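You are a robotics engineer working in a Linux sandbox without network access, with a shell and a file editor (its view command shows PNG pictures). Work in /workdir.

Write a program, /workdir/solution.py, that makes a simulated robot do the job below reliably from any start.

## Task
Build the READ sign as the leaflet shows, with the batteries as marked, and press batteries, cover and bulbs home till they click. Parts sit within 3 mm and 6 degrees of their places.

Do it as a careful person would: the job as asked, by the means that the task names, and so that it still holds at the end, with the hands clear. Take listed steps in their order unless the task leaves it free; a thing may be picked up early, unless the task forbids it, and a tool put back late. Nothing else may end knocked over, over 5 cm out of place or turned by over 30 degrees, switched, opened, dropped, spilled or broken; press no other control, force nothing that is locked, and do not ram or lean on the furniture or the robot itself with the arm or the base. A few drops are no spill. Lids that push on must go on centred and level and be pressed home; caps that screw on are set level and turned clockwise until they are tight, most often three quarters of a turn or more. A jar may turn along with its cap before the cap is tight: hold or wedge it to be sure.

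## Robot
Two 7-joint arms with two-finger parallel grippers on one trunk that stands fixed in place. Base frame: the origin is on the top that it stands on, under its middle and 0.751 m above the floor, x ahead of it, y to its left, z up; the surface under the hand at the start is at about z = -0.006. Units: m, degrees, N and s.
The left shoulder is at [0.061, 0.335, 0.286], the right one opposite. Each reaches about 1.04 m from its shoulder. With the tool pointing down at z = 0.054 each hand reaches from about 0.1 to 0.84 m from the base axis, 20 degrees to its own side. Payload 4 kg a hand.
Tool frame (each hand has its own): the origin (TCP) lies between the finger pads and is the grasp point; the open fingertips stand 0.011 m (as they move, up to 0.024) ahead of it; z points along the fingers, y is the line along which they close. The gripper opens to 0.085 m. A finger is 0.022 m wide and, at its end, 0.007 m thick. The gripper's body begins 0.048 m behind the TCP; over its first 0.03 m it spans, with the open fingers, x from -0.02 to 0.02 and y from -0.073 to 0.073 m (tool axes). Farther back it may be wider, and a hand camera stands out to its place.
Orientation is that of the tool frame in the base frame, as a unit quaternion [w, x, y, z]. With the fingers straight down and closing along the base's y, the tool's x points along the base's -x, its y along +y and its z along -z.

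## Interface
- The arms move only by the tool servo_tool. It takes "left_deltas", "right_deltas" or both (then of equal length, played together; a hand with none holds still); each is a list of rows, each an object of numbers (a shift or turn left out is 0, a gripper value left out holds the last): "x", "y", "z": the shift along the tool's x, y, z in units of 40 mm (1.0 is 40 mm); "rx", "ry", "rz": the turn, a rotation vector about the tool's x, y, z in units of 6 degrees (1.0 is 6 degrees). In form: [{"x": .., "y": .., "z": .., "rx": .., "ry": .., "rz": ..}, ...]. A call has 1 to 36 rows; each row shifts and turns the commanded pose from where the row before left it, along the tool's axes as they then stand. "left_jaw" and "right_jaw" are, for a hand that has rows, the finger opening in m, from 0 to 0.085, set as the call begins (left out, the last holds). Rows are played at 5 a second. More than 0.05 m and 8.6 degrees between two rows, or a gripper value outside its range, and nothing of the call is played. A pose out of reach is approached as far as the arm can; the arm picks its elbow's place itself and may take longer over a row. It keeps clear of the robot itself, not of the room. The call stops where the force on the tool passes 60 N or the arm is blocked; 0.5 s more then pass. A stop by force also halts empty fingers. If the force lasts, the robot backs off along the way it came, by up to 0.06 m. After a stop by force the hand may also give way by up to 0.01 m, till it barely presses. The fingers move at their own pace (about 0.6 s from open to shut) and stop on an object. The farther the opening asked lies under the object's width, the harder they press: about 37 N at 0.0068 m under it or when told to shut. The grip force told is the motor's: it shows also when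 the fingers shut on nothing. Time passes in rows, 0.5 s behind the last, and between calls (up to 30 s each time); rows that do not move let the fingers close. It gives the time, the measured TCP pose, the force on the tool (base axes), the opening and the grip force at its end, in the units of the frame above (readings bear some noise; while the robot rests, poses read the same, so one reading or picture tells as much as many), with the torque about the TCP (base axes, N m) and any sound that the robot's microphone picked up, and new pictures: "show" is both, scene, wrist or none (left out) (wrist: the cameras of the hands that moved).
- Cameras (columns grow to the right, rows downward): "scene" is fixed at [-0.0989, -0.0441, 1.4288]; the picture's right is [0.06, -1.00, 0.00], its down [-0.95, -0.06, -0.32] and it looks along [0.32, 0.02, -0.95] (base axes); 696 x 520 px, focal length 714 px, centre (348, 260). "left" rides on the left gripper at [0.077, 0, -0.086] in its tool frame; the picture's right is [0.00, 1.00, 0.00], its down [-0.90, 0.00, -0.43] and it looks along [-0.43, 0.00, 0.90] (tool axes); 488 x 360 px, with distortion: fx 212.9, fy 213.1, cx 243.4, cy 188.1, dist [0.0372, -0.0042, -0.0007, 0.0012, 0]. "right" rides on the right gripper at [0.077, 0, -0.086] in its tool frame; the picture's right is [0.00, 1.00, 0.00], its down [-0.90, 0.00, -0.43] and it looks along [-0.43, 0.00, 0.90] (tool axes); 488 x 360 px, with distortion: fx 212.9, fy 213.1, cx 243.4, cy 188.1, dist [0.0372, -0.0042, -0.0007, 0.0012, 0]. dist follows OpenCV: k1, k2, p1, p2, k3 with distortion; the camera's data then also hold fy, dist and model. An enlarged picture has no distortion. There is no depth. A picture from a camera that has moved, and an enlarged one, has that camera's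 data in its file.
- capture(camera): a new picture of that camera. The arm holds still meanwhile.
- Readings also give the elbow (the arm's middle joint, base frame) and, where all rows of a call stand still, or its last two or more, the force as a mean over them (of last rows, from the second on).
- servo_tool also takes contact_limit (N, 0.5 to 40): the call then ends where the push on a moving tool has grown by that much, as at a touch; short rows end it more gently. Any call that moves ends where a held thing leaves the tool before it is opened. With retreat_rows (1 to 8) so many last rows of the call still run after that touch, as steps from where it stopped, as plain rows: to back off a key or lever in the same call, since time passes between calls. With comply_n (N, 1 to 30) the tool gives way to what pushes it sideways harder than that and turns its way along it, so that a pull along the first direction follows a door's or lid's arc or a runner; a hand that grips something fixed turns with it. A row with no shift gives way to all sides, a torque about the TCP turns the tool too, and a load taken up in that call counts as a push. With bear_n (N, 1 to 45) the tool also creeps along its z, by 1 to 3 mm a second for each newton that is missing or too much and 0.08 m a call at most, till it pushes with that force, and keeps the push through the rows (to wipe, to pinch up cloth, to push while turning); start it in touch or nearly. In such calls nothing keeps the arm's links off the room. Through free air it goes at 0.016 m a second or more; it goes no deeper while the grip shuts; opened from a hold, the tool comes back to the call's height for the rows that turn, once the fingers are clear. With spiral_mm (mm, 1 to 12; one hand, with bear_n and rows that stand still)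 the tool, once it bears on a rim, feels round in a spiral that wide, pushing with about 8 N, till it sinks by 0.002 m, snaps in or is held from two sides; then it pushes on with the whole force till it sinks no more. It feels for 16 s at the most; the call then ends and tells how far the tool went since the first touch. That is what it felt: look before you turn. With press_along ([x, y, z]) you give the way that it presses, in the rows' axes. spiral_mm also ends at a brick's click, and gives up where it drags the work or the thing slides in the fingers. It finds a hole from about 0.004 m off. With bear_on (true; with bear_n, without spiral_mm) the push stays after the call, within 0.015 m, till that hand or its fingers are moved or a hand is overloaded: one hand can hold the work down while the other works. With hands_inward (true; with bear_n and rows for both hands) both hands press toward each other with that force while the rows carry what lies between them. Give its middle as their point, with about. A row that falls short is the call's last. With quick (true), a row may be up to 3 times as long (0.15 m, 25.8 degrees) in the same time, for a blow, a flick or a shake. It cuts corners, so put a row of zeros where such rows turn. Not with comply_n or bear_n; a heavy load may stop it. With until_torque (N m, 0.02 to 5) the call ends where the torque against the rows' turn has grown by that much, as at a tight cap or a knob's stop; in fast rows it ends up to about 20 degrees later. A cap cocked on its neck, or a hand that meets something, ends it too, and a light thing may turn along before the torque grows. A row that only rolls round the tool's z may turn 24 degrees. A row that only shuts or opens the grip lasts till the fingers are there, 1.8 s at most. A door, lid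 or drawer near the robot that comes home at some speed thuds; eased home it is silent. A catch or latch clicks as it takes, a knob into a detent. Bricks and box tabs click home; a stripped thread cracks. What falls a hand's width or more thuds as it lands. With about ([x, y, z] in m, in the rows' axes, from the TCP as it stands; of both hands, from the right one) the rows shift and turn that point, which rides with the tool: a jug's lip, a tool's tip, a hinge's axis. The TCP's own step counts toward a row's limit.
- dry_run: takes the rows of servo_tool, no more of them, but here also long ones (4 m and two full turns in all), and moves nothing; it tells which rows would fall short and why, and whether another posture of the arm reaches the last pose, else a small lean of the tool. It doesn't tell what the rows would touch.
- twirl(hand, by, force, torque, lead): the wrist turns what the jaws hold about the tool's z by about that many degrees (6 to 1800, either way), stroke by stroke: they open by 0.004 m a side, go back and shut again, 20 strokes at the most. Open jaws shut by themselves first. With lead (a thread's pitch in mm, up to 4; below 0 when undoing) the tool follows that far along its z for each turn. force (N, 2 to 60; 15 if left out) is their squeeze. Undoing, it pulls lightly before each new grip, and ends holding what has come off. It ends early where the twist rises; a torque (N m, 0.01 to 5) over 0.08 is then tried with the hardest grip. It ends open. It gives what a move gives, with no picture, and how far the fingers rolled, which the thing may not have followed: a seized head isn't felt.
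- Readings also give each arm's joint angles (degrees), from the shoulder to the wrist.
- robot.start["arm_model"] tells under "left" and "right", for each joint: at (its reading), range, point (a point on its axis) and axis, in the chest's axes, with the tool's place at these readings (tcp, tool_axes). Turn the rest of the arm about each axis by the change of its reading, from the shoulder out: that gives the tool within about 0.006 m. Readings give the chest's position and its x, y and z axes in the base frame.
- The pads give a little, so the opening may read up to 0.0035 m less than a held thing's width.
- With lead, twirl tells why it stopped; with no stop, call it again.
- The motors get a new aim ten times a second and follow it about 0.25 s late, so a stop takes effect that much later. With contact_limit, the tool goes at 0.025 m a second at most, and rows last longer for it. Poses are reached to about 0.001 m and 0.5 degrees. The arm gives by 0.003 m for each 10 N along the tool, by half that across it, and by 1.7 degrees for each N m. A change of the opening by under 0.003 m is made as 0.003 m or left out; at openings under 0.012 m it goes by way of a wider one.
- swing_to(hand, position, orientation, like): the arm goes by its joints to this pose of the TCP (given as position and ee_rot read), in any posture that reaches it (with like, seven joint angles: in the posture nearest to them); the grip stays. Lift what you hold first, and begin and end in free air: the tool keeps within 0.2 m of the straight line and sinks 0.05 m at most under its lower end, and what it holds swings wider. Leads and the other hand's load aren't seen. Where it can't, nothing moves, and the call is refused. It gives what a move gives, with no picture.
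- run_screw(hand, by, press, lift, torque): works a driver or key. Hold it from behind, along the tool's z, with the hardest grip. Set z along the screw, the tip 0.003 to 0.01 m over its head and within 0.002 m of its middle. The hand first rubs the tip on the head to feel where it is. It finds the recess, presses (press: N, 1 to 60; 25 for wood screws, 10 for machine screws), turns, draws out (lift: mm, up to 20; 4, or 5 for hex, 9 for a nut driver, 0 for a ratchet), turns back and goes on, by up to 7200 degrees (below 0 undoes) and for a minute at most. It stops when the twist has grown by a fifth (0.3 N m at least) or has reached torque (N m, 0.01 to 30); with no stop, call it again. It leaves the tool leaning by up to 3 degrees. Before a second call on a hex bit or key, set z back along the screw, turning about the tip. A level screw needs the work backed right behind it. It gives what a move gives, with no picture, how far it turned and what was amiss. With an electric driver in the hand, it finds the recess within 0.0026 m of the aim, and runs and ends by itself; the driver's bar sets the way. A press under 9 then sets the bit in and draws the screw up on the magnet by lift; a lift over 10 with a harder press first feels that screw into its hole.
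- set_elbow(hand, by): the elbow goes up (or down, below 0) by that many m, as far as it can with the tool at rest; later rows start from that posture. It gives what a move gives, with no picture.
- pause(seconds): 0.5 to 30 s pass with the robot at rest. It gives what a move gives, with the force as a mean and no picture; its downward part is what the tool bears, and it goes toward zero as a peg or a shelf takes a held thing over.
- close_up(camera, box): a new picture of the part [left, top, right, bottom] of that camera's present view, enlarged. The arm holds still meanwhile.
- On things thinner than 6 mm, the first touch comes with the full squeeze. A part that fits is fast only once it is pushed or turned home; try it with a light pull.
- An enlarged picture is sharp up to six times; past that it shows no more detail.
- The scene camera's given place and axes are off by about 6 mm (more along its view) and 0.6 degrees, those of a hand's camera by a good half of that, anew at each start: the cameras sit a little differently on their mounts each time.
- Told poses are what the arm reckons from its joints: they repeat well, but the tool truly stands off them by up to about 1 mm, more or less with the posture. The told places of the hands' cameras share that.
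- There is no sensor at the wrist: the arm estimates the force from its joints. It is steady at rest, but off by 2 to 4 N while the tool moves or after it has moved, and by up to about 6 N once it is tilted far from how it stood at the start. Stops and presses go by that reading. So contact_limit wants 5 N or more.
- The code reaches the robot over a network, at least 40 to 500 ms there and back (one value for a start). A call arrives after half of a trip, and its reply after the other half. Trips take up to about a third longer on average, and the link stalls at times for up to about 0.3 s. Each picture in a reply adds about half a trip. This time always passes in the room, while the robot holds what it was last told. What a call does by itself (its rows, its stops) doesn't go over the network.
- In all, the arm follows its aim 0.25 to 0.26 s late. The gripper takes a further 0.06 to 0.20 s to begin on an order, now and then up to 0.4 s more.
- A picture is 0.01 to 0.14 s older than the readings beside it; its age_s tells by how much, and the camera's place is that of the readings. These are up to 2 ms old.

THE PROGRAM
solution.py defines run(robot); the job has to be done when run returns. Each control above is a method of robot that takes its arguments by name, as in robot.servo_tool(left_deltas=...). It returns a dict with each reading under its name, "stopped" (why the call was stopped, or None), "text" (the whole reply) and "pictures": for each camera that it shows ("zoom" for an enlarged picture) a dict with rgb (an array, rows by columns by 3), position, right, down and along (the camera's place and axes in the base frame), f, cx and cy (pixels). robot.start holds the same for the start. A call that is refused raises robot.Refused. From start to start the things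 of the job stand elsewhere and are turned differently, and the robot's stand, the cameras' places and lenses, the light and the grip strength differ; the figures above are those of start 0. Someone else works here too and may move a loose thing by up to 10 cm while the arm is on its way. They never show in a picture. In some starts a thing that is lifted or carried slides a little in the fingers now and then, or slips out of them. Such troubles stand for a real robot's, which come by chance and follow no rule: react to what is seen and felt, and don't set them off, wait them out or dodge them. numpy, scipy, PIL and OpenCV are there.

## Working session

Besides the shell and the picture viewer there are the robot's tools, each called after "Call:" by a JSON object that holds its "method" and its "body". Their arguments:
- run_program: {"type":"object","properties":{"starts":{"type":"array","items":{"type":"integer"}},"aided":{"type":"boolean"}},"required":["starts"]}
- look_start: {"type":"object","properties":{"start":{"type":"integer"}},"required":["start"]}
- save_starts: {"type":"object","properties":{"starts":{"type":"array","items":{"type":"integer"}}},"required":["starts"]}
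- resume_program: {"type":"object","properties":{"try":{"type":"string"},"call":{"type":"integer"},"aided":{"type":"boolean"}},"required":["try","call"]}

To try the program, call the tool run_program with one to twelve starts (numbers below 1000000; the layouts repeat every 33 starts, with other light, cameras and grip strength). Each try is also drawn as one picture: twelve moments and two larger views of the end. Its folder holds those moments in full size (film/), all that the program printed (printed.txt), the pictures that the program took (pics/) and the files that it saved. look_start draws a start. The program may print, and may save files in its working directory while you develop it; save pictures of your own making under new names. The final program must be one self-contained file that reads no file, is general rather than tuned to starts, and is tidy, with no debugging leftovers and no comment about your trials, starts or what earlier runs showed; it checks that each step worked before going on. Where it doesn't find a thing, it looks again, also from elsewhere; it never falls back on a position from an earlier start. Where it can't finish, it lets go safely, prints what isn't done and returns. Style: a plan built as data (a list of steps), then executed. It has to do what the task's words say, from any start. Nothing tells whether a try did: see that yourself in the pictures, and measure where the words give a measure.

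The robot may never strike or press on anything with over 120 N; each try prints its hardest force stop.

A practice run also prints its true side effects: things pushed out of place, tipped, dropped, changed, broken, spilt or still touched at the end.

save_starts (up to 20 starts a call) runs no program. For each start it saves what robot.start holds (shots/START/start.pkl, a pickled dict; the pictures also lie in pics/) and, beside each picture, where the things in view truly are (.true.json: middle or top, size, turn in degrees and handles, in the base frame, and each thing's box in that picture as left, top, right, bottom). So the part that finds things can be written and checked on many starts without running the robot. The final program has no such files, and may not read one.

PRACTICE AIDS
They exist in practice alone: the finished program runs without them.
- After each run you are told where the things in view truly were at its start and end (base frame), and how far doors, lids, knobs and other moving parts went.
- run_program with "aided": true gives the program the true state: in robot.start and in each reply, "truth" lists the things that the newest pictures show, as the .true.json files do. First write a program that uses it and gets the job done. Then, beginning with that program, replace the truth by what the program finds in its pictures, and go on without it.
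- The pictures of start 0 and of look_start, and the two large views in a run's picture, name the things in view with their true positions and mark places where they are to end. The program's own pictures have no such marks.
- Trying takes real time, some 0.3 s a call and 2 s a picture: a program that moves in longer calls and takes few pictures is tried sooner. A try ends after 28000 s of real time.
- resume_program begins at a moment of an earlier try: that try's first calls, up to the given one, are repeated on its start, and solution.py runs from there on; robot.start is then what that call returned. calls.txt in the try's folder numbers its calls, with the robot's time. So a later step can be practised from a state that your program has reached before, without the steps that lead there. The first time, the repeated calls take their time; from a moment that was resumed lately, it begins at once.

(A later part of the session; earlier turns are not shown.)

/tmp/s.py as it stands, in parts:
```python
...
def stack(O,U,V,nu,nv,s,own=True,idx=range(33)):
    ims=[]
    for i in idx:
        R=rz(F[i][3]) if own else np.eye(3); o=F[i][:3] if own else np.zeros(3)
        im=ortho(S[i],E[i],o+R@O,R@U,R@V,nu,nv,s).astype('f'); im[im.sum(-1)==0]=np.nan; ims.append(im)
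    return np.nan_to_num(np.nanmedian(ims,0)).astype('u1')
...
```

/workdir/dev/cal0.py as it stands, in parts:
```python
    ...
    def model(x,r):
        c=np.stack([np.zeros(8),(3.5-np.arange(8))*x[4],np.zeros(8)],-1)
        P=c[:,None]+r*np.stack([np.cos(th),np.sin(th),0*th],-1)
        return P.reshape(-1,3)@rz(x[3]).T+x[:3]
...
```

View /tmp/a.png

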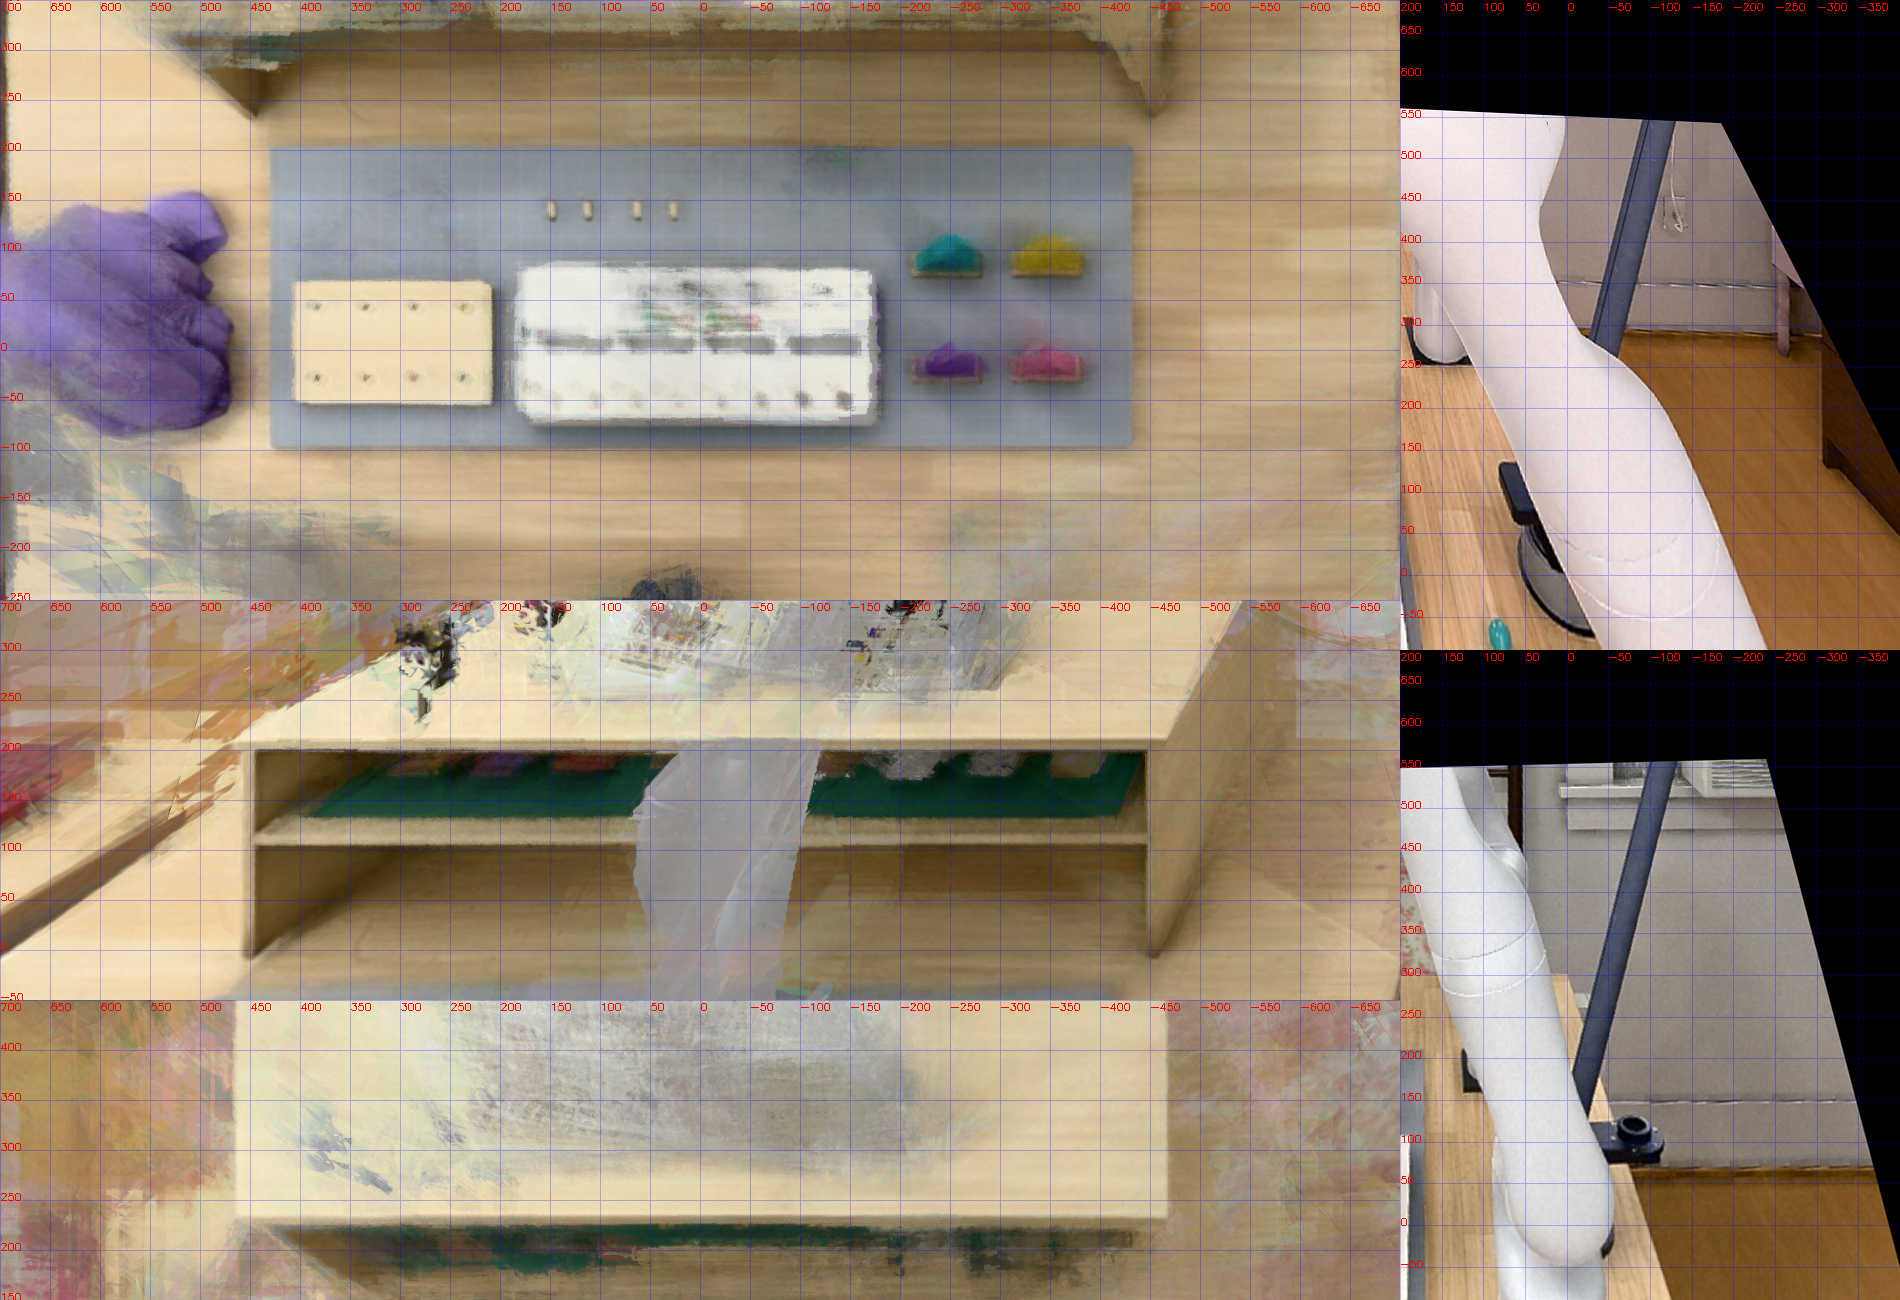

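```bash
cd /workdir; mkdir -p src; cat > src/10_geometry.py <<'E'
"""Builds the READ sign: batteries, cover, letters and bulbs, in the leaflet's order.

Lengths are in m, angles in degrees, forces in N. A pose is a 4 x 4 matrix; most
functions also take stacks of poses.
"""
import itertools
from dataclasses import dataclass, field

import cv2
import numpy as np
from scipy import ndimage
from scipy.optimize import least_squares
from scipy.spatial.transform import Rotation

# ---------------------------------------------------------------- geometry

X, Y, Z = np.eye(3)
ORIGIN = np.zeros(3)
DOWN = np.diag([1.0, -1.0, -1.0])  # fingers down, hand camera toward +x


def norm(v):
    return np.linalg.norm(v, axis=-1)


def unit(v):
    return v / np.maximum(norm(v), 1e-12)[..., None]


def dot(a, b):
    return np.sum(a * b, axis=-1)


def heading(v):
    return np.degrees(np.arctan2(v[..., 1], v[..., 0]))


def angle_between(a, b):
    return np.degrees(np.arccos(np.clip(dot(unit(a), unit(b)), -1, 1)))


def rotation(vector):
    """Rotation matrices of rotation vectors."""
    vector = np.asarray(vector, float)
    flat = Rotation.from_rotvec(vector.reshape(-1, 3), degrees=True).as_matrix()
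    return flat.reshape(vector.shape + (3,))


def rotation_vector(matrix):
    return Rotation.from_matrix(matrix).as_rotvec(degrees=True)


def turn(axis, degrees):
    return rotation(np.asarray(degrees, float)[..., None] * axis)


def shortest_turn(a, b):
    """The least rotation that takes direction a to direction b."""
    return turn(unit(np.cross(a, b)), angle_between(a, b))


def pose(position=ORIGIN, axes=np.eye(3)):
    position = np.asarray(position, float)
    out = np.zeros(np.broadcast_shapes(position.shape[:-1], axes.shape[:-2]) + (4, 4))
    out[..., :3, :3], out[..., :3, 3], out[..., 3, 3] = axes, position, 1
    return out


def place_of(frame):
    return frame[..., :3, 3]


def axes_of(frame):
    return frame[..., :3, :3]


def inverse(frame):
    back = np.swapaxes(axes_of(frame), -1, -2)
    return pose(-(back @ place_of(frame)[..., None])[..., 0], back)


def apply(frame, points):
    """Points (n, 3) given in a frame, as seen from outside it."""
    return points @ np.swapaxes(axes_of(frame), -1, -2) + place_of(frame)[..., None, :]


def at(frame, point):
    return axes_of(frame) @ np.asarray(point, float) + place_of(frame)


def shifted(frame, by):
    return pose(place_of(frame) + by, axes_of(frame))


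def nudged(frame, change):
    """A frame moved by a shift and a rotation vector along its own axes."""
    return frame @ pose(change[:3], rotation(change[3:6]))


def gap(a, b):
    """Distance and angle between two poses."""
    step = inverse(a) @ b
    return norm(place_of(step)), norm(rotation_vector(axes_of(step)))


def combinations(*choices):
    """One column for each list of choices, with a row for each way to combine them."""
    return np.array(list(itertools.product(*choices)), float).T


@dataclass
class Solid:
    """A box with rounded edges; a flat one is a capsule or a ball."""
    frame: np.ndarray
    half: np.ndarray
    radius: float = 0.0

    @classmethod
    def box(cls, low, high, radius=0.0):
        low, high = np.array(low, float), np.array(high, float)
        return cls(pose((low + high) / 2), (high - low) / 2 - radius, radius)

    @classmethod
    def rod(cls, a, b, radius):
        a, b = np.array(a, float), np.array(b, float)
        return cls(pose((a + b) / 2, shortest_turn(Z, b - a)), Z * norm(b - a) / 2, radius)

    def within(self, frame):
        return Solid(frame @ self.frame, self.half, self.radius)

    def distance(self, points):
        out = np.abs((points - place_of(self.frame)) @ axes_of(self.frame)) - self.half
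        return norm(np.maximum(out, 0)) + np.minimum(out.max(-1), 0) - self.radius


def balls_in(low, high, radius):
    """Rows of (x, y, z, radius) that fill a box."""
    spans = []
    for a, b in zip(np.minimum(low, high) + radius, np.maximum(low, high) - radius):
        count = int(np.ceil((b - a) / (1.7 * radius) - 1e-6)) + 1
        spans.append(np.linspace(a, b, count) if count > 1 else [(a + b) / 2])
    return combinations(*spans, [radius]).T


def moved_balls(frame, balls):
    centres = apply(frame, balls[:, :3])
    return np.concatenate([centres, np.broadcast_to(balls[:, 3:], centres.shape[:-1] + (1,))], -1)


def clearances(balls, solids, cap=0.06):
    """How far each ball is from the nearest solid, up to cap."""
    flat = balls.reshape(-1, 4)
    room = np.full(len(flat), cap)
    columns = np.ascontiguousarray(flat.T)
    for solid in solids:
        reach = np.abs(axes_of(solid.frame)) @ solid.half + solid.radius + cap
        near = np.ones(len(flat), bool)
        for column, middle, span in zip(columns, place_of(solid.frame), reach):
            near &= np.abs(column - middle) < span + columns[3]
        close = flat[near]
        room[near] = np.minimum(room[near], solid.distance(close[:, :3]) - close[:, 3])
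    return room.reshape(balls.shape[:-1])


def clearance(balls, solids, cap=0.06):
    return clearances(balls, solids, cap).min(-1)


E
cat > src/20_arm.py <<'E'
# ---------------------------------------------------------------- the robot's build

HANDS = ("left", "right")
OTHER = {"left": "right", "right": "left"}
WIDEST_JAW = 0.085
CAMERA_MAST = [Solid.rod([0, 0, 0.1], [-0.24, 0, 1.0], 0.025),
               Solid.box([-0.12, -0.03, 0.06], [0.085, 0.03, 0.125]),
               Solid.box([-0.065, -0.065, -0.05], [0.065, 0.065, 0.08], 0.03)]


def fingertip(jaw):
    """How far the fingertips stand ahead of the TCP at this opening."""
    return np.sqrt(0.0571 ** 2 - (jaw / 2 - 0.0052) ** 2) - 0.0324


def finger_balls(jaw):
    """The two pads and their backs, in the tool frame."""
    inner, tip = jaw / 2, fingertip(jaw)
    one = np.vstack([
        balls_in([-0.0113, inner, tip - 0.003], [0.0113, inner + 0.0075, tip + 0.0003], 0.0019),
        balls_in([-0.011, inner, tip - 0.037], [0.011, inner + 0.0075, tip - 0.002], 0.00375),
        balls_in([-0.0075, inner + 0.005, tip - 0.04], [0.0075, inner + 0.0142, tip - 0.004], 0.0046)])
    return np.vstack([one, one * [1, -1, 1, 1]])


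def gripper_balls(jaw):
    """Knuckles, palm, cameras and wrist, in the tool frame."""
    inner, tip = jaw / 2, fingertip(jaw)
    link = np.linspace([0.006, inner + 0.025, tip - 0.05, 0.009],
                       [0.006, min(0.061, 0.052 + inner / 2), -0.062 - 0.55 * inner, 0.01], 5)
    one = np.vstack([
        balls_in([-0.02, inner, tip - 0.051], [0.02, inner + 0.016, tip - 0.036], 0.008),
        balls_in([-0.02, 0.6 * inner, tip - 0.07], [0.02, 0.6 * inner + 0.02, tip - 0.05], 0.01),
        link, link * [-1, 1, 1, 1]])
    return np.vstack([
        one, one * [1, -1, 1, 1],
        balls_in([-0.021, -0.044, -0.11], [0.021, 0.044, -0.048], 0.021),
        balls_in([-0.058, -0.02, -0.121], [-0.03, 0.02, -0.079], 0.012),
        balls_in([0.03, -0.048, -0.172], [0.083, 0.048, -0.138], 0.017),
        balls_in([-0.042, -0.042, -0.3], [0.042, 0.042, -0.085], 0.042),
        [[0.081, 0, -0.099, 0.021], [0.052, 0, -0.115, 0.012]]])


class Arm:
    """Kinematics of one arm, in the base frame."""

    def __init__(self, model, chest):
        self.known = np.array(model["at"])
        self.limits = np.array(model["range"]).T
        self.points = apply(chest, np.array(model["point"]))
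        self.axes = unit(np.array(model["axis"]) @ axes_of(chest).T)
        self.tool = chest @ pose(model["tcp"], rotation(rotation_vector(np.array(model["tool_axes"]).T)))
        points, axes, tool = self.forward(np.zeros(7))
        self.shoulder = np.r_[points[0, :2], points[1, 2]]
        self.lengths = np.diff([points[1, 2], points[3, 2], points[5, 2], tool[2, 3]])
        self.signs = np.sign(axes.sum(-1))
        self.upright_axes = axes_of(tool)

    def forward(self, joints):
        """Each joint's place and axis, and the tool's pose."""
        chain, points, axes = pose(np.zeros(joints.shape[:-1] + (3,))), [], []
        for i, (point, axis) in enumerate(zip(self.points, self.axes)):
            points.append(at(chain, point))
            axes.append(axes_of(chain) @ axis)
            swing = turn(axis, joints[..., i] - self.known[i])
            chain = chain @ pose(point - swing @ point, swing)
        return np.stack(points, -2), np.stack(axes, -2), chain @ self.tool

    def follow(self, joints, target, steps=4):
        """The joint angles near the given ones that reach the target, and whether they do."""
        for step in range(steps + 1):
            points, axes, tool = self.forward(joints)
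            twist = np.cross(axes_of(tool), axes_of(target), axis=-2).sum(-1) / 2
            miss = np.concatenate([place_of(target) - place_of(tool), 0.3 * twist], -1)
            if step < steps:
                slope = np.concatenate([np.cross(axes, place_of(tool)[..., None, :] - points), 0.3 * axes], -1)
                damped = np.swapaxes(slope, -1, -2) @ slope + 1e-4 * np.eye(6)
                joints = joints + np.degrees(slope @ np.linalg.solve(damped, miss[..., None]))[..., 0]
        return joints, norm(miss) < 0.001

    def postures(self, targets, swivels):
        """Joint angles (target, swivel, 7) with the elbow swung so far from its highest place."""
        upper, fore, hand = self.lengths
        targets = targets[:, None]
        reach = place_of(targets) - hand * targets[..., :3, 2] - self.shoulder
        span, out = np.clip(norm(reach), 0.15, upper + fore - 0.002), unit(reach)
        hinge = (turn(out, swivels) @ unit(np.cross(Z, out))[..., None])[..., 0]
        lift = np.degrees(np.arccos((upper ** 2 + span ** 2 - fore ** 2) / (2 * upper * span)))
        bend = np.degrees(np.arccos((span ** 2 - upper ** 2 - fore ** 2) / (2 * upper * fore)))
        along = (turn(hinge, -lift) @ out[..., None])[..., 0]
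        shoulder = np.stack([np.cross(hinge, along), hinge, along], -1)
        wrist = np.swapaxes(shoulder @ turn(Y, bend), -1, -2) @ axes_of(targets) @ self.upright_axes.T
        angles = [*self.ball_joint(shoulder), bend + 0 * swivels, *self.ball_joint(wrist)]
        return self.follow(np.stack(angles, -1) * self.signs, targets, 2)

    @staticmethod
    def ball_joint(axes):
        return heading(axes[..., 2]), angle_between(axes[..., 2], Z), heading(axes[..., 2, :] * [-1, 1, 1])

    def slack(self, joints):
        """How far each joint is from its nearer limit."""
        return np.minimum(joints - self.limits[0], self.limits[1] - joints)

    def link_balls(self, points):
        """The elbow and the forearm."""
        shares = np.linspace(0, 1, 7)[:, None]
        centres = points[..., 3:4, :] * (1 - shares) + points[..., 5:6, :] * shares
        return np.concatenate([centres, np.full(centres.shape[:-1] + (1,), 0.056)], -1)

    def foot(self):
        x, y, z = self.shoulder
        return [Solid.rod([x, y, 0], [x, y, 0.15], 0.049), Solid.rod([x, y, 0.22], [x, y, z], 0.068),
                Solid.box([x - 0.056, y - 0.056, -0.02], [x + 0.056, y + 0.056, 0.003])]

    def solids(self, joints):
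        """The whole arm and its hand, as the other arm has to avoid them."""
        points, _, tool = self.forward(joints)
        return [Solid.rod(points[1], points[3], 0.062), Solid.rod(points[3], points[5], 0.056),
                Solid.rod(points[5], at(tool, -0.12 * Z), 0.045),
                Solid.box([-0.06, -0.05, -0.175], [0.1, 0.05, -0.075], 0.02).within(tool),
                Solid.box([-0.02, -0.075, -0.1], [0.02, 0.075, 0.025], 0.015).within(tool)]


E
cat > /tmp/k.py <<'E'
import pickle,time
exec(open('src/10_geometry.py').read()+open('src/20_arm.py').read())
np.set_printoptions(precision=3,suppress=True,linewidth=200)
s=pickle.load(open('shots/0/start.pkl','rb'))
chest=pose(s['chest position'],np.array(s['chest axes']).T)
for h in HANDS:
    a=Arm(s['arm_model'][h],chest); print(a.shoulder,a.lengths,a.signs,a.upright_axes)
    T=pose([0.28,-0.03,0.168],turn(Z,np.array([0,90,180,-90]))@DOWN)
    q,ok=a.postures(T,np.array([-30.,0,30])); print(q[:,1].round(1),ok)
print(len(finger_balls(0.03)),len(gripper_balls(0.03)),fingertip(0.085),fingertip(0.024),fingertip(0))
a=Arm(s['arm_model']['left'],chest); print(a.forward(np.array([79.1, 22.9, 21.0, 108.3, 0.9, 44.9, -60.9]))[2][:3,3],[0.2922, -0.0306, 0.1674])
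print(a.forward(np.array([76.6, 102.9, 139.9, 124.8, -64.0, 117.5, -175.5]))[2][:3,3],[0.355, 0.201, 0.127])
E
python3 /tmp/k.py
cat > dev/exp_lib.py <<'E'
import pickle,time
np.set_printoptions(precision=2,suppress=True,linewidth=200)
CAMP=np.array([0.077,0,-0.086]); CAMR=np.array([[0,1,0],[-0.9026,0,-0.4305],[-0.4305,0,0.9026]])
class B:
    def __init__(s,robot):
        s.r=robot; s.last=robot.start
        st=pickle.loads(START0) if 'arm_model' not in robot.start else robot.start
        chest=pose(st['chest position'],np.array(st['chest axes']).T)
        s.arm={h:Arm(st['arm_model'][h],chest) for h in HANDS}
        s.keys=set(s.last)
    def pose(s,h): return pose(s.last[h+'_position'],Rotation.from_quat(s.last[h+'_ee_rot'],scalar_first=True).as_matrix())
    def rep(s,tag,h,T):
        L=s.last; P=s.pose(h)
        ex={k:v for k,v in L.items() if k not in s.keys and 'joints allow' not in k}
        print(tag,h[0],'t',L['time_s'],'z %.1f'%(P[2,3]*1e3),'err',(P-T)[:3,3]*1e3,rotation_vector(P[:3,:3]@T[:3,:3].T),L['stopped'] or '',np.round(L[h+'_joint angles']).astype(int),'F',L[h+'_ft_force'],'w',L[h+'_width'],L[h+'_finger_force'],ex or '')
    def swing(s,h,T,sw=0.):
        q,ok=s.arm[h].postures(T[None],np.array([sw]))
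        s.last=s.r.swing_to(hand=h,position=T[:3,3].tolist(),orientation=Rotation.from_matrix(T[:3,:3]).as_quat(scalar_first=True).tolist(),like=q[0,0].tolist())
        print('  like',q[0,0].round()); s.rep('swing',h,T)
    def move(s,h,T,jaw=None,step=0.03,still=0,**k):
        D=inverse(s.pose(h))@T; rv=rotation_vector(D[:3,:3]); n=int(max(1,np.ceil(norm(D[:3,3])/step),np.ceil(norm(rv)/7)))
        rows=[dict(zip(('x','y','z','rx','ry','rz'),map(float,[*(rotation(rv*i/n).T@D[:3,3]/n/0.04),*(rv/n/6)]))) for i in range(n)]+[{'x':0}]*still
        if jaw is not None: k[h+'_jaw']=jaw
        s.last=s.r.servo_tool(**{h+'_deltas':rows},**k); s.rep('move ',h,T)
    def raw(s,h,rows,T,jaw=None,**k):
        if jaw is not None: k[h+'_jaw']=jaw
        s.last=s.r.servo_tool(**{h+'_deltas':rows},**k); s.rep('raw  ',h,T)
    def zoom(b,h,P,half,name):
        d=CAMR@(at(inverse(b.pose(h)),P)-CAMP)
        u,v=212.9*d[0]/d[2]+243.4,213.1*d[1]/d[2]+188.1
        hh=min(180,max(30,212.9*half/d[2])); hw=hh*488/360
        u=np.clip(u,hw,488-hw); v=np.clip(v,hh,360-hh)
        r=b.r.close_up(camera=h,box=[float(u-hw),float(v-hh),float(u+hw),float(v+hh)])
        pickle.dump(dict(pic=r['pictures']['zoom'],truth=r.get('truth'),last={k:v for k,v in b.last.items() if k!='pictures'}),open(name+'.pkl','wb'))
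        return r
E
cat src/10_geometry.py src/20_arm.py dev/exp_lib.py > solution.py; cat >> solution.py <<'E'
def run(robot):
    b=B(robot); h='right'; t0=time.time()
    b.swing('left',pose([0.33,0.3,0.3],turn(Z,-90)@DOWN))
    T=pose([0.33,-0.1,0.25],turn(Z,90)@DOWN)
    b.swing(h,T)
    b.raw(h,[{'x':0}]*3,T); b.raw(h,[{'x':0}]*15,T)
    for i in range(4): b.move(h,T)
    for i in range(3): b.move(h,T,still=8)
    print('tiny steps')
    for i in range(6): b.raw(h,[{'x':0.0002/0.04}],T)
    for i in range(6): b.raw(h,[{'x':-0.0002/0.04}],T)
    for i in range(2): b.move(h,shifted(T,-0.08*Z)); b.move(h,T)
    b.last=robot.pause(seconds=3); b.rep('pause',h,T)
    b.swing(h,T); b.swing(h,shifted(T,0.001*X))
    T=pose([0.33,-0.1,0.25],turn(Z,180)@DOWN)
    b.swing(h,T)
    for i in range(2): b.move(h,shifted(T,-0.08*Z),contact_limit=8); b.move(h,T)
    print('wall',time.time()-t0)
E
```

```text
[0.06  0.33  0.286] [0.421 0.314 0.31 ] [-1.  1.  1.  1.  1.  1.  1.] [[-1.    -0.001  0.   ]
 [ 0.001 -1.     0.   ]
 [ 0.     0.     1.   ]]
[[  58.4   24.3    0.   103.4   -0.    52.3  -58.4]
 [  58.4   24.3    0.   103.4   -0.    52.3 -148.4]
 [  58.4   24.3    0.   103.4   -0.    52.3  121.6]
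 [  58.4   24.3    0.   103.4   -0.    52.3   31.6]] [[ True  True  True]
 [ True  True  True]
 [ True  True  True]
 [ True  True  True]]
[ 0.06  -0.33   0.286] [0.421 0.314 0.31 ] [ 1.  1. -1.  1. -1.  1. -1.] [[-1.    -0.001  0.   ]
 [ 0.001 -1.    -0.   ]
 [ 0.    -0.     1.   ]]
[[  53.6   18.8    0.   112.4   -0.    48.9  -53.5]
 [  53.6   18.8    0.   112.4   -0.    48.8   36.5]
 [  53.6   18.8    0.   112.4   -0.    48.8  126.5]
 [  53.6   18.8    0.   112.3   -0.    48.9 -143.5]] [[ True  True  True]
 [ True  True  True]
 [ True  True  True]
 [ True  True  True]]
110 59 0.01083332048316437 0.024293650438122254 0.024462729445569174
[ 0.292 -0.031  0.168] [0.2922, -0.0306, 0.1674]
[0.355 0.201 0.127] [0.355, 0.201, 0.127]
```

Call:
{"method": "run_program", "body": {"starts": [0]}}

```text
start 0: the program ran to its end; ended at 60 s after 35 calls; force stops 0; side effects: none; picture: runs/006_start0/film.png
truly, at the start (base frame, m): teal letter middle [0.369, -0.275, 0.048], turned -90.0 degrees; yellow letter middle [0.368, -0.375, 0.048], turned -90.0 degrees; purple letter middle [0.264, -0.275, 0.048], turned -90.0 degrees; pink letter middle [0.263, -0.375, 0.048], turned -90.0 degrees; rechargeable battery middle [0.462, -0.22, 0.008], turned -10.0 degrees; rechargeable battery middle [0.327, -0.238, 0.008], turned 66.0 degrees; battery cover middle [0.446, -0.141, 0.011], turned 37.0 degrees; pink bulb middle [0.467, 0.237, 0.011], turned -66.0 degrees; pink bulb middle [0.213, 0.192, 0.012], turned -3.0 degrees; yellow bulb middle [0.201, 0.246, 0.011], turned -139.0 degrees; yellow bulb middle [0.328, 0.201, 0.023], turned -90.0 degrees; teal bulb middle [0.451, 0.32, 0.011], turned -8.0 degrees; teal bulb middle [0.387, 0.342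, 0.011], turned 174.0 degrees; purple bulb middle [0.381, 0.267, 0.011], turned -17.0 degrees; purple bulb middle [0.2, 0.381, 0.01], turned -112.0 degrees; wing nut middle [0.554, 0.008, 0.135], turned -90.0 degrees
truly, at the end (base frame, m): teal letter middle [0.369, -0.275, 0.048], turned -90.0 degrees; yellow letter middle [0.368, -0.375, 0.048], turned -90.0 degrees; purple letter middle [0.264, -0.275, 0.048], turned -90.0 degrees; pink letter middle [0.263, -0.375, 0.048], turned -90.0 degrees; rechargeable battery middle [0.462, -0.22, 0.008], turned -10.0 degrees; rechargeable battery middle [0.327, -0.238, 0.008], turned 66.0 degrees; battery cover middle [0.446, -0.141, 0.011], turned 37.0 degrees; pink bulb middle [0.467, 0.237, 0.011], turned -66.0 degrees; pink bulb middle [0.213, 0.192, 0.012], turned -3.0 degrees; yellow bulb middle [0.201, 0.246, 0.011], turned -139.0 degrees; yellow bulb middle [0.328, 0.201, 0.023], turned -90.0 degrees; teal bulb middle [0.451, 0.32, 0.011], turned -8.0 degrees; teal bulb middle [0.387, 0.342, 0.011], turned 174.0 degrees; purple bulb middle [0.381, 0.267, 0.011], turned -17.0 degrees; purple bulb middle [0.2, 0.381, 0.01], turned -112.0 degrees; sign base middle [0.286, -0.03, 0.021], turned -90.0 degrees
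[-0.2  1.2  0.2] [-0.32  0.    0.  ]  [ 38  10  -3 106   1  64  49] F [0.1, 1.3, 0.8] w 0.0852 0.1 
raw   r t 30.8 z 250.2 err [-0.2  1.1  0.2] [-0.32  0.    0.  ]  [ 38  10  -3 106   1  64  49] F [0.1, 1.2, 1.0] w 0.0852 0.1 
raw   r t 31.6 z 250.2 err [-0.2  1.1  0.2] [-0.32  0.    0.  ]  [ 38  10  -3 106   1  64  49] F [0.1, 1.1, 1.0] w 0.0852 0.0 
raw   r t 32.5 z 250.2 err [-0.2  1.1  0.2] [-0.32  0.    0.  ]  [ 38  10  -3 106   1  64  49] F [-0.1, 1.2, 1.0] w 0.0852 0.1 
raw   r t 33.3 z 250.1 err [0.  0.1 0.1] [-0.32  0.    0.  ]  [ 38  10  -3 106   1  64  49] F [0.0, 0.9, 1.2] w 0.0852 0.1 
raw   r t 34.1 z 250.2 err [0.  0.2 0.2] [-0.32  0.    0.  ]  [ 38  10  -3 106   1  64  49] F [0.0, 1.2, 1.1] w 0.0852 0.1 
move  r t 35.3 z 169.7 err [-0.7  0.7 -0.3] [0.08 0.24 0.  ]  [ 38  17  -3 115   1  48  49] F [-1.4, -0.5, 0.1] w 0.0852 0.1 
move  r t 36.7 z 251.1 err [ 0.  -0.6  1.1] [0.24 0.08 0.  ]  [ 37  10  -4 106   1  64  49] F [-0.1, -0.7, 1.5] w 0.0852 0.1 
move  r t 38.0 z 169.7 err [ 0.5  0.3 -0.3] [-0.   -0.16  0.  ]  [ 39  17  -1 115   1  48  49] F [0.0, 0.4, 1.7] w 0.0852 0.0 
move  r t 39.2 z 250.7 err [-0.3 -0.4  0.7] [-0.   -0.16  0.  ]  [ 38  10  -2 107   0  63  49] F [-0.6, -0.7, -0.1] w 0.0852 0.2 
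pause r t 42.9 z 249.9 err [-0.1 -0.3 -0.1] [-0.08 -0.08  0.08]  [ 38  10  -2 107   0  63  49] F [-0.7, -0.8, 0.1] w 0.0852 0.1 {'left_mean force': [0.53, -0.57, 0.1], 'right_mean force': [-0.74, -0.8, 0.06]}
  like [ 40.  10.   0. 107.  -0.  63.  50.]
swing r t 43.7 z 249.8 err [-0.1 -0.3 -0.2] [-0.08 -0.08  0.08]  [ 38  10  -2 107   0  63  49] F [-0.8, -0.7, 0.0] w 0.0852 0.0 
  like [ 40.  10.   0. 106.  -0.  63.  50.]
swing r t 44.5 z 249.8 err [ 0.1 -0.4 -0.2] [-0.08 -0.08  0.  ]  [ 38  10  -2 106   0  63  49] F [-0.7, -1.1, -0.9] w 0.0852 0.0 
  like [ 40.  10.   0. 106.  -0.  63. 140.]
swing r t 49.8 z 250.1 err [ 0.1 -0.2  0.1] [ 0.11 -0.   -0.11]  [ 36  10  -5 106   1  63 139] F [1.4, 0.9, 0.8] w 0.0852 0.1 
move  r t 53.7 z 170.1 err [-0.2 -0.1  0.1] [ 0.    0.   -0.11]  [ 38  17  -3 115   1  48 139] F [-0.7, 1.6, 1.6] w 0.0852 0.1 
move  r t 55.0 z 250.0 err [ 0.  -0.1  0. ] [ 0.11 -0.11 -0.11]  [ 37  10  -4 106   1  63 139] F [1.7, 0.3, 0.1] w 0.0852 0.1 
move  r t 58.9 z 169.6 err [ 0.3  0.1 -0.4] [0.   0.   0.46]  [ 37  17  -4 115   2  48 138] F [-0.2, -0.5, 1.7] w 0.0852 0.1 
move  r t 60.1 z 250.2 err [ 0.  -0.1  0.2] [-0.23  0.11  0.11]  [ 38  10  -3 106   1  64 139] F [0.5, -0.5, -0.1] w 0.0852 0.1 
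wall 39.505439043045044
```

```bash
cd /workdir; head -20 runs/006_start0/printed.txt | cut -c1-125
```

```text
  like [-176.    4.  183.  112.    0.   72.   89.]
swing l t 3.5 z 300.4 err [-0.1  0.3  0.4] [ 0.08 -0.08 -0.  ]  [ -4  -4 -10 111   0  72  85] F [0.6, -0.6, 0.2] w 0.0852 0.1
  like [ 40.  10.   0. 107.  -0.  63.  50.]
swing r t 8.8 z 250.1 err [-0.5 -0.4  0.1] [-0.16 -0.16  0.  ]  [ 38  10  -3 106   1  64  49] F [1.5, 0.2, 0.4] w 0.0852 0.1 
raw   r t 10.0 z 250.1 err [-0.4 -0.5  0.1] [-0.16  0.    0.  ]  [ 38  10  -3 106   1  64  49] F [1.3, 0.0, 0.2] w 0.0852 0.0
raw   r t 13.6 z 250.1 err [-0.4 -0.5  0.1] [-0.16  0.    0.  ]  [ 38  10  -3 106   1  64  49] F [1.4, 0.1, 0.4] w 0.0852 0.0
move  r t 14.4 z 249.9 err [ 0.6  0.6 -0.1] [ 0.32 -0.    0.  ]  [ 38  10  -3 106   0  63  50] F [0.7, 0.7, 0.2] w 0.0852 0.2
move  r t 15.2 z 250.2 err [-0.5 -0.6  0.2] [-0.24 -0.08  0.  ]  [ 38  10  -3 106   1  64  49] F [1.8, 0.1, -0.1] w 0.0852 0.
move  r t 16.1 z 249.7 err [ 0.8  0.6 -0.3] [ 0.16 -0.    0.  ]  [ 38  10  -3 106   0  63  49] F [0.8, 0.5, 1.0] w 0.0852 0.0
move  r t 17.0 z 249.8 err [-0.2 -0.5 -0.2] [-0.24 -0.08  0.  ]  [ 38  10  -3 106   1  64  49] F [0.0, 0.9, 0.2] w 0.0852 0.0
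move  r t 19.4 z 249.9 err [-0.5  0.  -0.1] [ 0.16 -0.    0.  ]  [ 38  10  -3 107   0  63  49] F [-0.5, 1.6, 0.6] w 0.0852 0.
move  r t 21.8 z 250.2 err [0.5 0.  0.2] [ 0.16 -0.    0.  ]  [ 38  10  -3 106   0  63  50] F [-0.6, 1.3, 0.4] w 0.0852 0.1 {
move  r t 24.2 z 250.2 err [0.  0.2 0.2] [-0.32  0.    0.  ]  [ 38  10  -3 106   1  64  49] F [0.5, 1.4, 1.0] w 0.0852 0.0 {'
tiny steps
raw   r t 25.1 z 250.2 err [0.  0.2 0.2] [-0.32  0.    0.  ]  [ 38  10  -3 106   1  64  49] F [0.4, 1.5, 1.0] w 0.0852 0.0 
raw   r t 25.9 z 250.2 err [0.  0.2 0.2] [-0.32  0.    0.  ]  [ 38  10  -3 106   1  64  49] F [0.5, 1.4, 0.9] w 0.0852 0.0 
raw   r t 26.7 z 250.2 err [-0.2  1.2  0.2] [-0.32  0.    0.  ]  [ 38  10  -3 106   1  64  49] F [-0.2, 1.1, 1.1] w 0.0852 0.
raw   r t 27.5 z 250.2 err [-0.2  1.1  0.2] [-0.32  0.    0.  ]  [ 38  10  -3 106   1  64  49] F [0.2, 1.1, 1.1] w 0.0852 0.1
raw   r t 28.4 z 250.2 err [-0.2  1.1  0.2] [-0.32  0.    0.  ]  [ 38  10  -3 106   1  64  49] F [0.0, 1.4, 1.0] w 0.0852 0.0
raw   r t 29.2 z 250.2 err [-0.2  1.1  0.2] [-0.32  0.    0.  ]  [ 38  10  -3 106   1  64  49] F [0.1, 1.2, 1.0] w 0.0852 0.2
```

```bash
cd /workdir; cat > /tmp/k.py <<'E'
import pickle,time
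exec(open('src/10_geometry.py').read()+open('src/20_arm.py').read())
np.set_printoptions(precision=4,suppress=True,linewidth=200)
allt=pickle.load(open('dev/allt.pkl','rb'));F=pickle.load(open('dev/frames.pkl','rb'))
base=Solid.box([-.075,-.17,0],[.075,.17,.028]); holder=Solid.box([-.056,.21,0],[.066,.41,.02])
for i in range(33):
    S=inverse(pose(F[i][:3],turn(Z,F[i][3]))); o=[]
    for t in allt[i]:
        if 'batt' in t['name']:
            T=S@pose(t['centre'],turn(Z,t['yaw'])); L,W=np.array(t['size'][:2])/2
            P=apply(T,combinations(np.linspace(-L,L,9),[-W,W],[0]).T); P[:,2]=0.01
            o.append('%s(%d,%d,%d) y%d t%d gap%d'%(t['name'][0],*np.round(T[:3,3]*1e3),heading(T[:3,0]),t['tilt'] if t['name'][0]=='b' else 0,min(base.distance(P).min(),holder.distance(P).min())*1e3))
    print(i,' | '.join(o))
for i in (28,): print(F[i],[(t['name'],t['centre'],t['yaw']) for t in allt[i] if 'batt' in t['name'] or t['tilt']==0])
E
python3 /tmp/k.py
```

```text
0 r(177,-189,7) y-9 t0 gap78 | r(42,-208,7) y66 t0 gap12 | b(161,-110,10) y37 t0 gap25
1 r(115,9,7) y3 t0 gap14 | r(184,37,7) y7 t0 gap83 | b(106,-114,10) y-91 t0 gap15
2 r(129,-108,7) y178 t0 gap28 | r(192,-189,7) y-69 t0 gap101 | b(177,-22,10) y-104 t0 gap71
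3 r(158,108,7) y-124 t0 gap63 | r(95,115,7) y-84 t0 gap11 | b(147,-202,10) y108 t0 gap38
4 r(187,1,7) y105 t0 gap98 | r(157,141,7) y-156 t0 gap56 | b(181,-104,10) y-44 t0 gap49
5 r(211,146,6) y0 t0 gap110 | r(185,52,7) y164 t0 gap83 | b(163,-56,10) y-79 t0 gap61
6 r(177,119,7) y-6 t0 gap75 | r(161,-23,7) y-12 t0 gap60 | b(200,-171,10) y87 t0 gap110
7 r(191,184,7) y-109 t0 gap101 | r(175,21,7) y89 t0 gap92 | b(182,-84,10) y28 t0 gap43
8 r(216,205,-1) y-81 t0 gap137 | r(177,-123,7) y83 t0 gap91 | b(140,-85,10) y-89 t0 gap49
9 r(102,42,7) y92 t0 gap18 | r(190,134,7) y10 t0 gap89 | b(188,-171,10) y-89 t0 gap97
10 r(90,197,7) y168 t0 gap1 | r(105,45,7) y86 t0 gap21 | b(168,-169,10) y51 t0 gap57
11 r(110,172,7) y-79 t0 gap27 | r(168,212,7) y17 t0 gap76 | b(185,-32,10) y62 t0 gap67
12 r(139,-86,7) y136 t0 gap40 | r(185,-152,7) y-131 t0 gap88 | b(210,17,9) y76 t14 gap105
13 r(142,194,7) y-2 t0 gap45 | r(165,-201,7) y-176 t0 gap69 | b(165,-42,10) y-153 t0 gap25
14 r(214,210,5) y175 t0 gap118 | r(110,155,7) y102 t0 gap24 | b(157,-153,10) y-173 t0 gap16
15 r(117,-22,7) y-153 t0 gap16 | r(193,109,7) y-124 t0 gap98 | b(206,-66,9) y106 t13 gap99
16 r(187,191,7) y-86 t0 gap105 | r(196,-37,7) y-5 t0 gap95 | b(132,-130,10) y82 t0 gap37
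17 r(111,169,7) y51 t0 gap15 | r(111,33,7) y-128 t0 gap14 | b(193,-106,10) y-81 t0 gap94
18 r(195,-146,7) y-98 t0 gap109 | r(138,45,11) y90 t0 gap55 | b(138,-85,10) y-89 t0 gap47
19 r(96,-34,7) y92 t0 gap12 | r(125,-197,7) y81 t0 gap47 | b(194,-48,10) y57 t0 gap71
20 r(190,37,7) y-93 t0 gap106 | r(87,17,7) y-85 t0 gap2 | b(179,-138,10) y-126 t0 gap55
21 r(192,34,7) y2 t0 gap91 | r(138,-198,7) y2 t0 gap43 | b(159,-90,10) y24 t0 gap19
22 r(179,145,7) y-30 t0 gap79 | r(166,215,7) y-103 t0 gap81 | b(173,-128,10) y-178 t0 gap32
23 r(141,211,7) y-16 t0 gap48 | r(195,180,7) y119 t0 gap105 | b(187,-163,10) y-101 t0 gap93
24 r(183,210,7) y29 t0 gap89 | r(197,32,7) y-114 t0 gap105 | b(103,-75,10) y86 t0 gap10
25 r(114,24,7) y-41 t0 gap15 | r(192,-137,7) y-143 t0 gap92 | b(203,47,10) y95 t0 gap107
26 r(175,207,6) y87 t0 gap93 | r(193,-156,6) y-137 t0 gap94 | b(185,-58,10) y-51 t0 gap58
27 r(211,191,5) y157 t0 gap113 | r(88,206,7) y41 t0 gap10 | b(160,-134,10) y-65 t0 gap45
28 r(136,199,7) y33 t0 gap41 | r(105,54,6) y88 t0 gap22 | b(155,-113,10) y159 t0 gap14
29 r(191,198,7) y-90 t0 gap108 | r(176,-2,7) y-154 t0 gap75 | b(171,-111,10) y-69 t0 gap59
30 r(193,195,7) y-7 t0 gap95 | r(127,170,7) y-118 t0 gap33 | b(215,-73,7) y90 t20 gap124
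31 r(134,-28,7) y153 t0 gap33 | r(91,215,7) y-106 t0 gap15 | b(148,-134,10) y-91 t0 gap57
32 r(103,-122,7) y-90 t0 gap21 | r(101,-2,7) y110 t0 gap10 | b(196,91,10) y-97 t0 gap98
[ 0.2806 -0.1571  0.001  -1.9613] [('teal letter', [0.356, -0.405, 0.048], -92.0), ('yellow letter', [0.353, -0.505, 0.048], -92.0), ('purple letter', [0.251, -0.401, 0.048], -92.0), ('pink letter', [0.248, -0.501, 0.048], -92.0), ('rechargeable battery', [0.423, 0.037, 0.008], 32.0), ('rechargeable battery', [0.387, -0.107, 0.007], 87.0), ('battery cover', [0.432, -0.275, 0.011], 158.0), ('yellow bulb', [0.327, 0.073, 0.023], -92.0), ('wing nut', [0.546, -0.206, 0.135], -92.0)]
```

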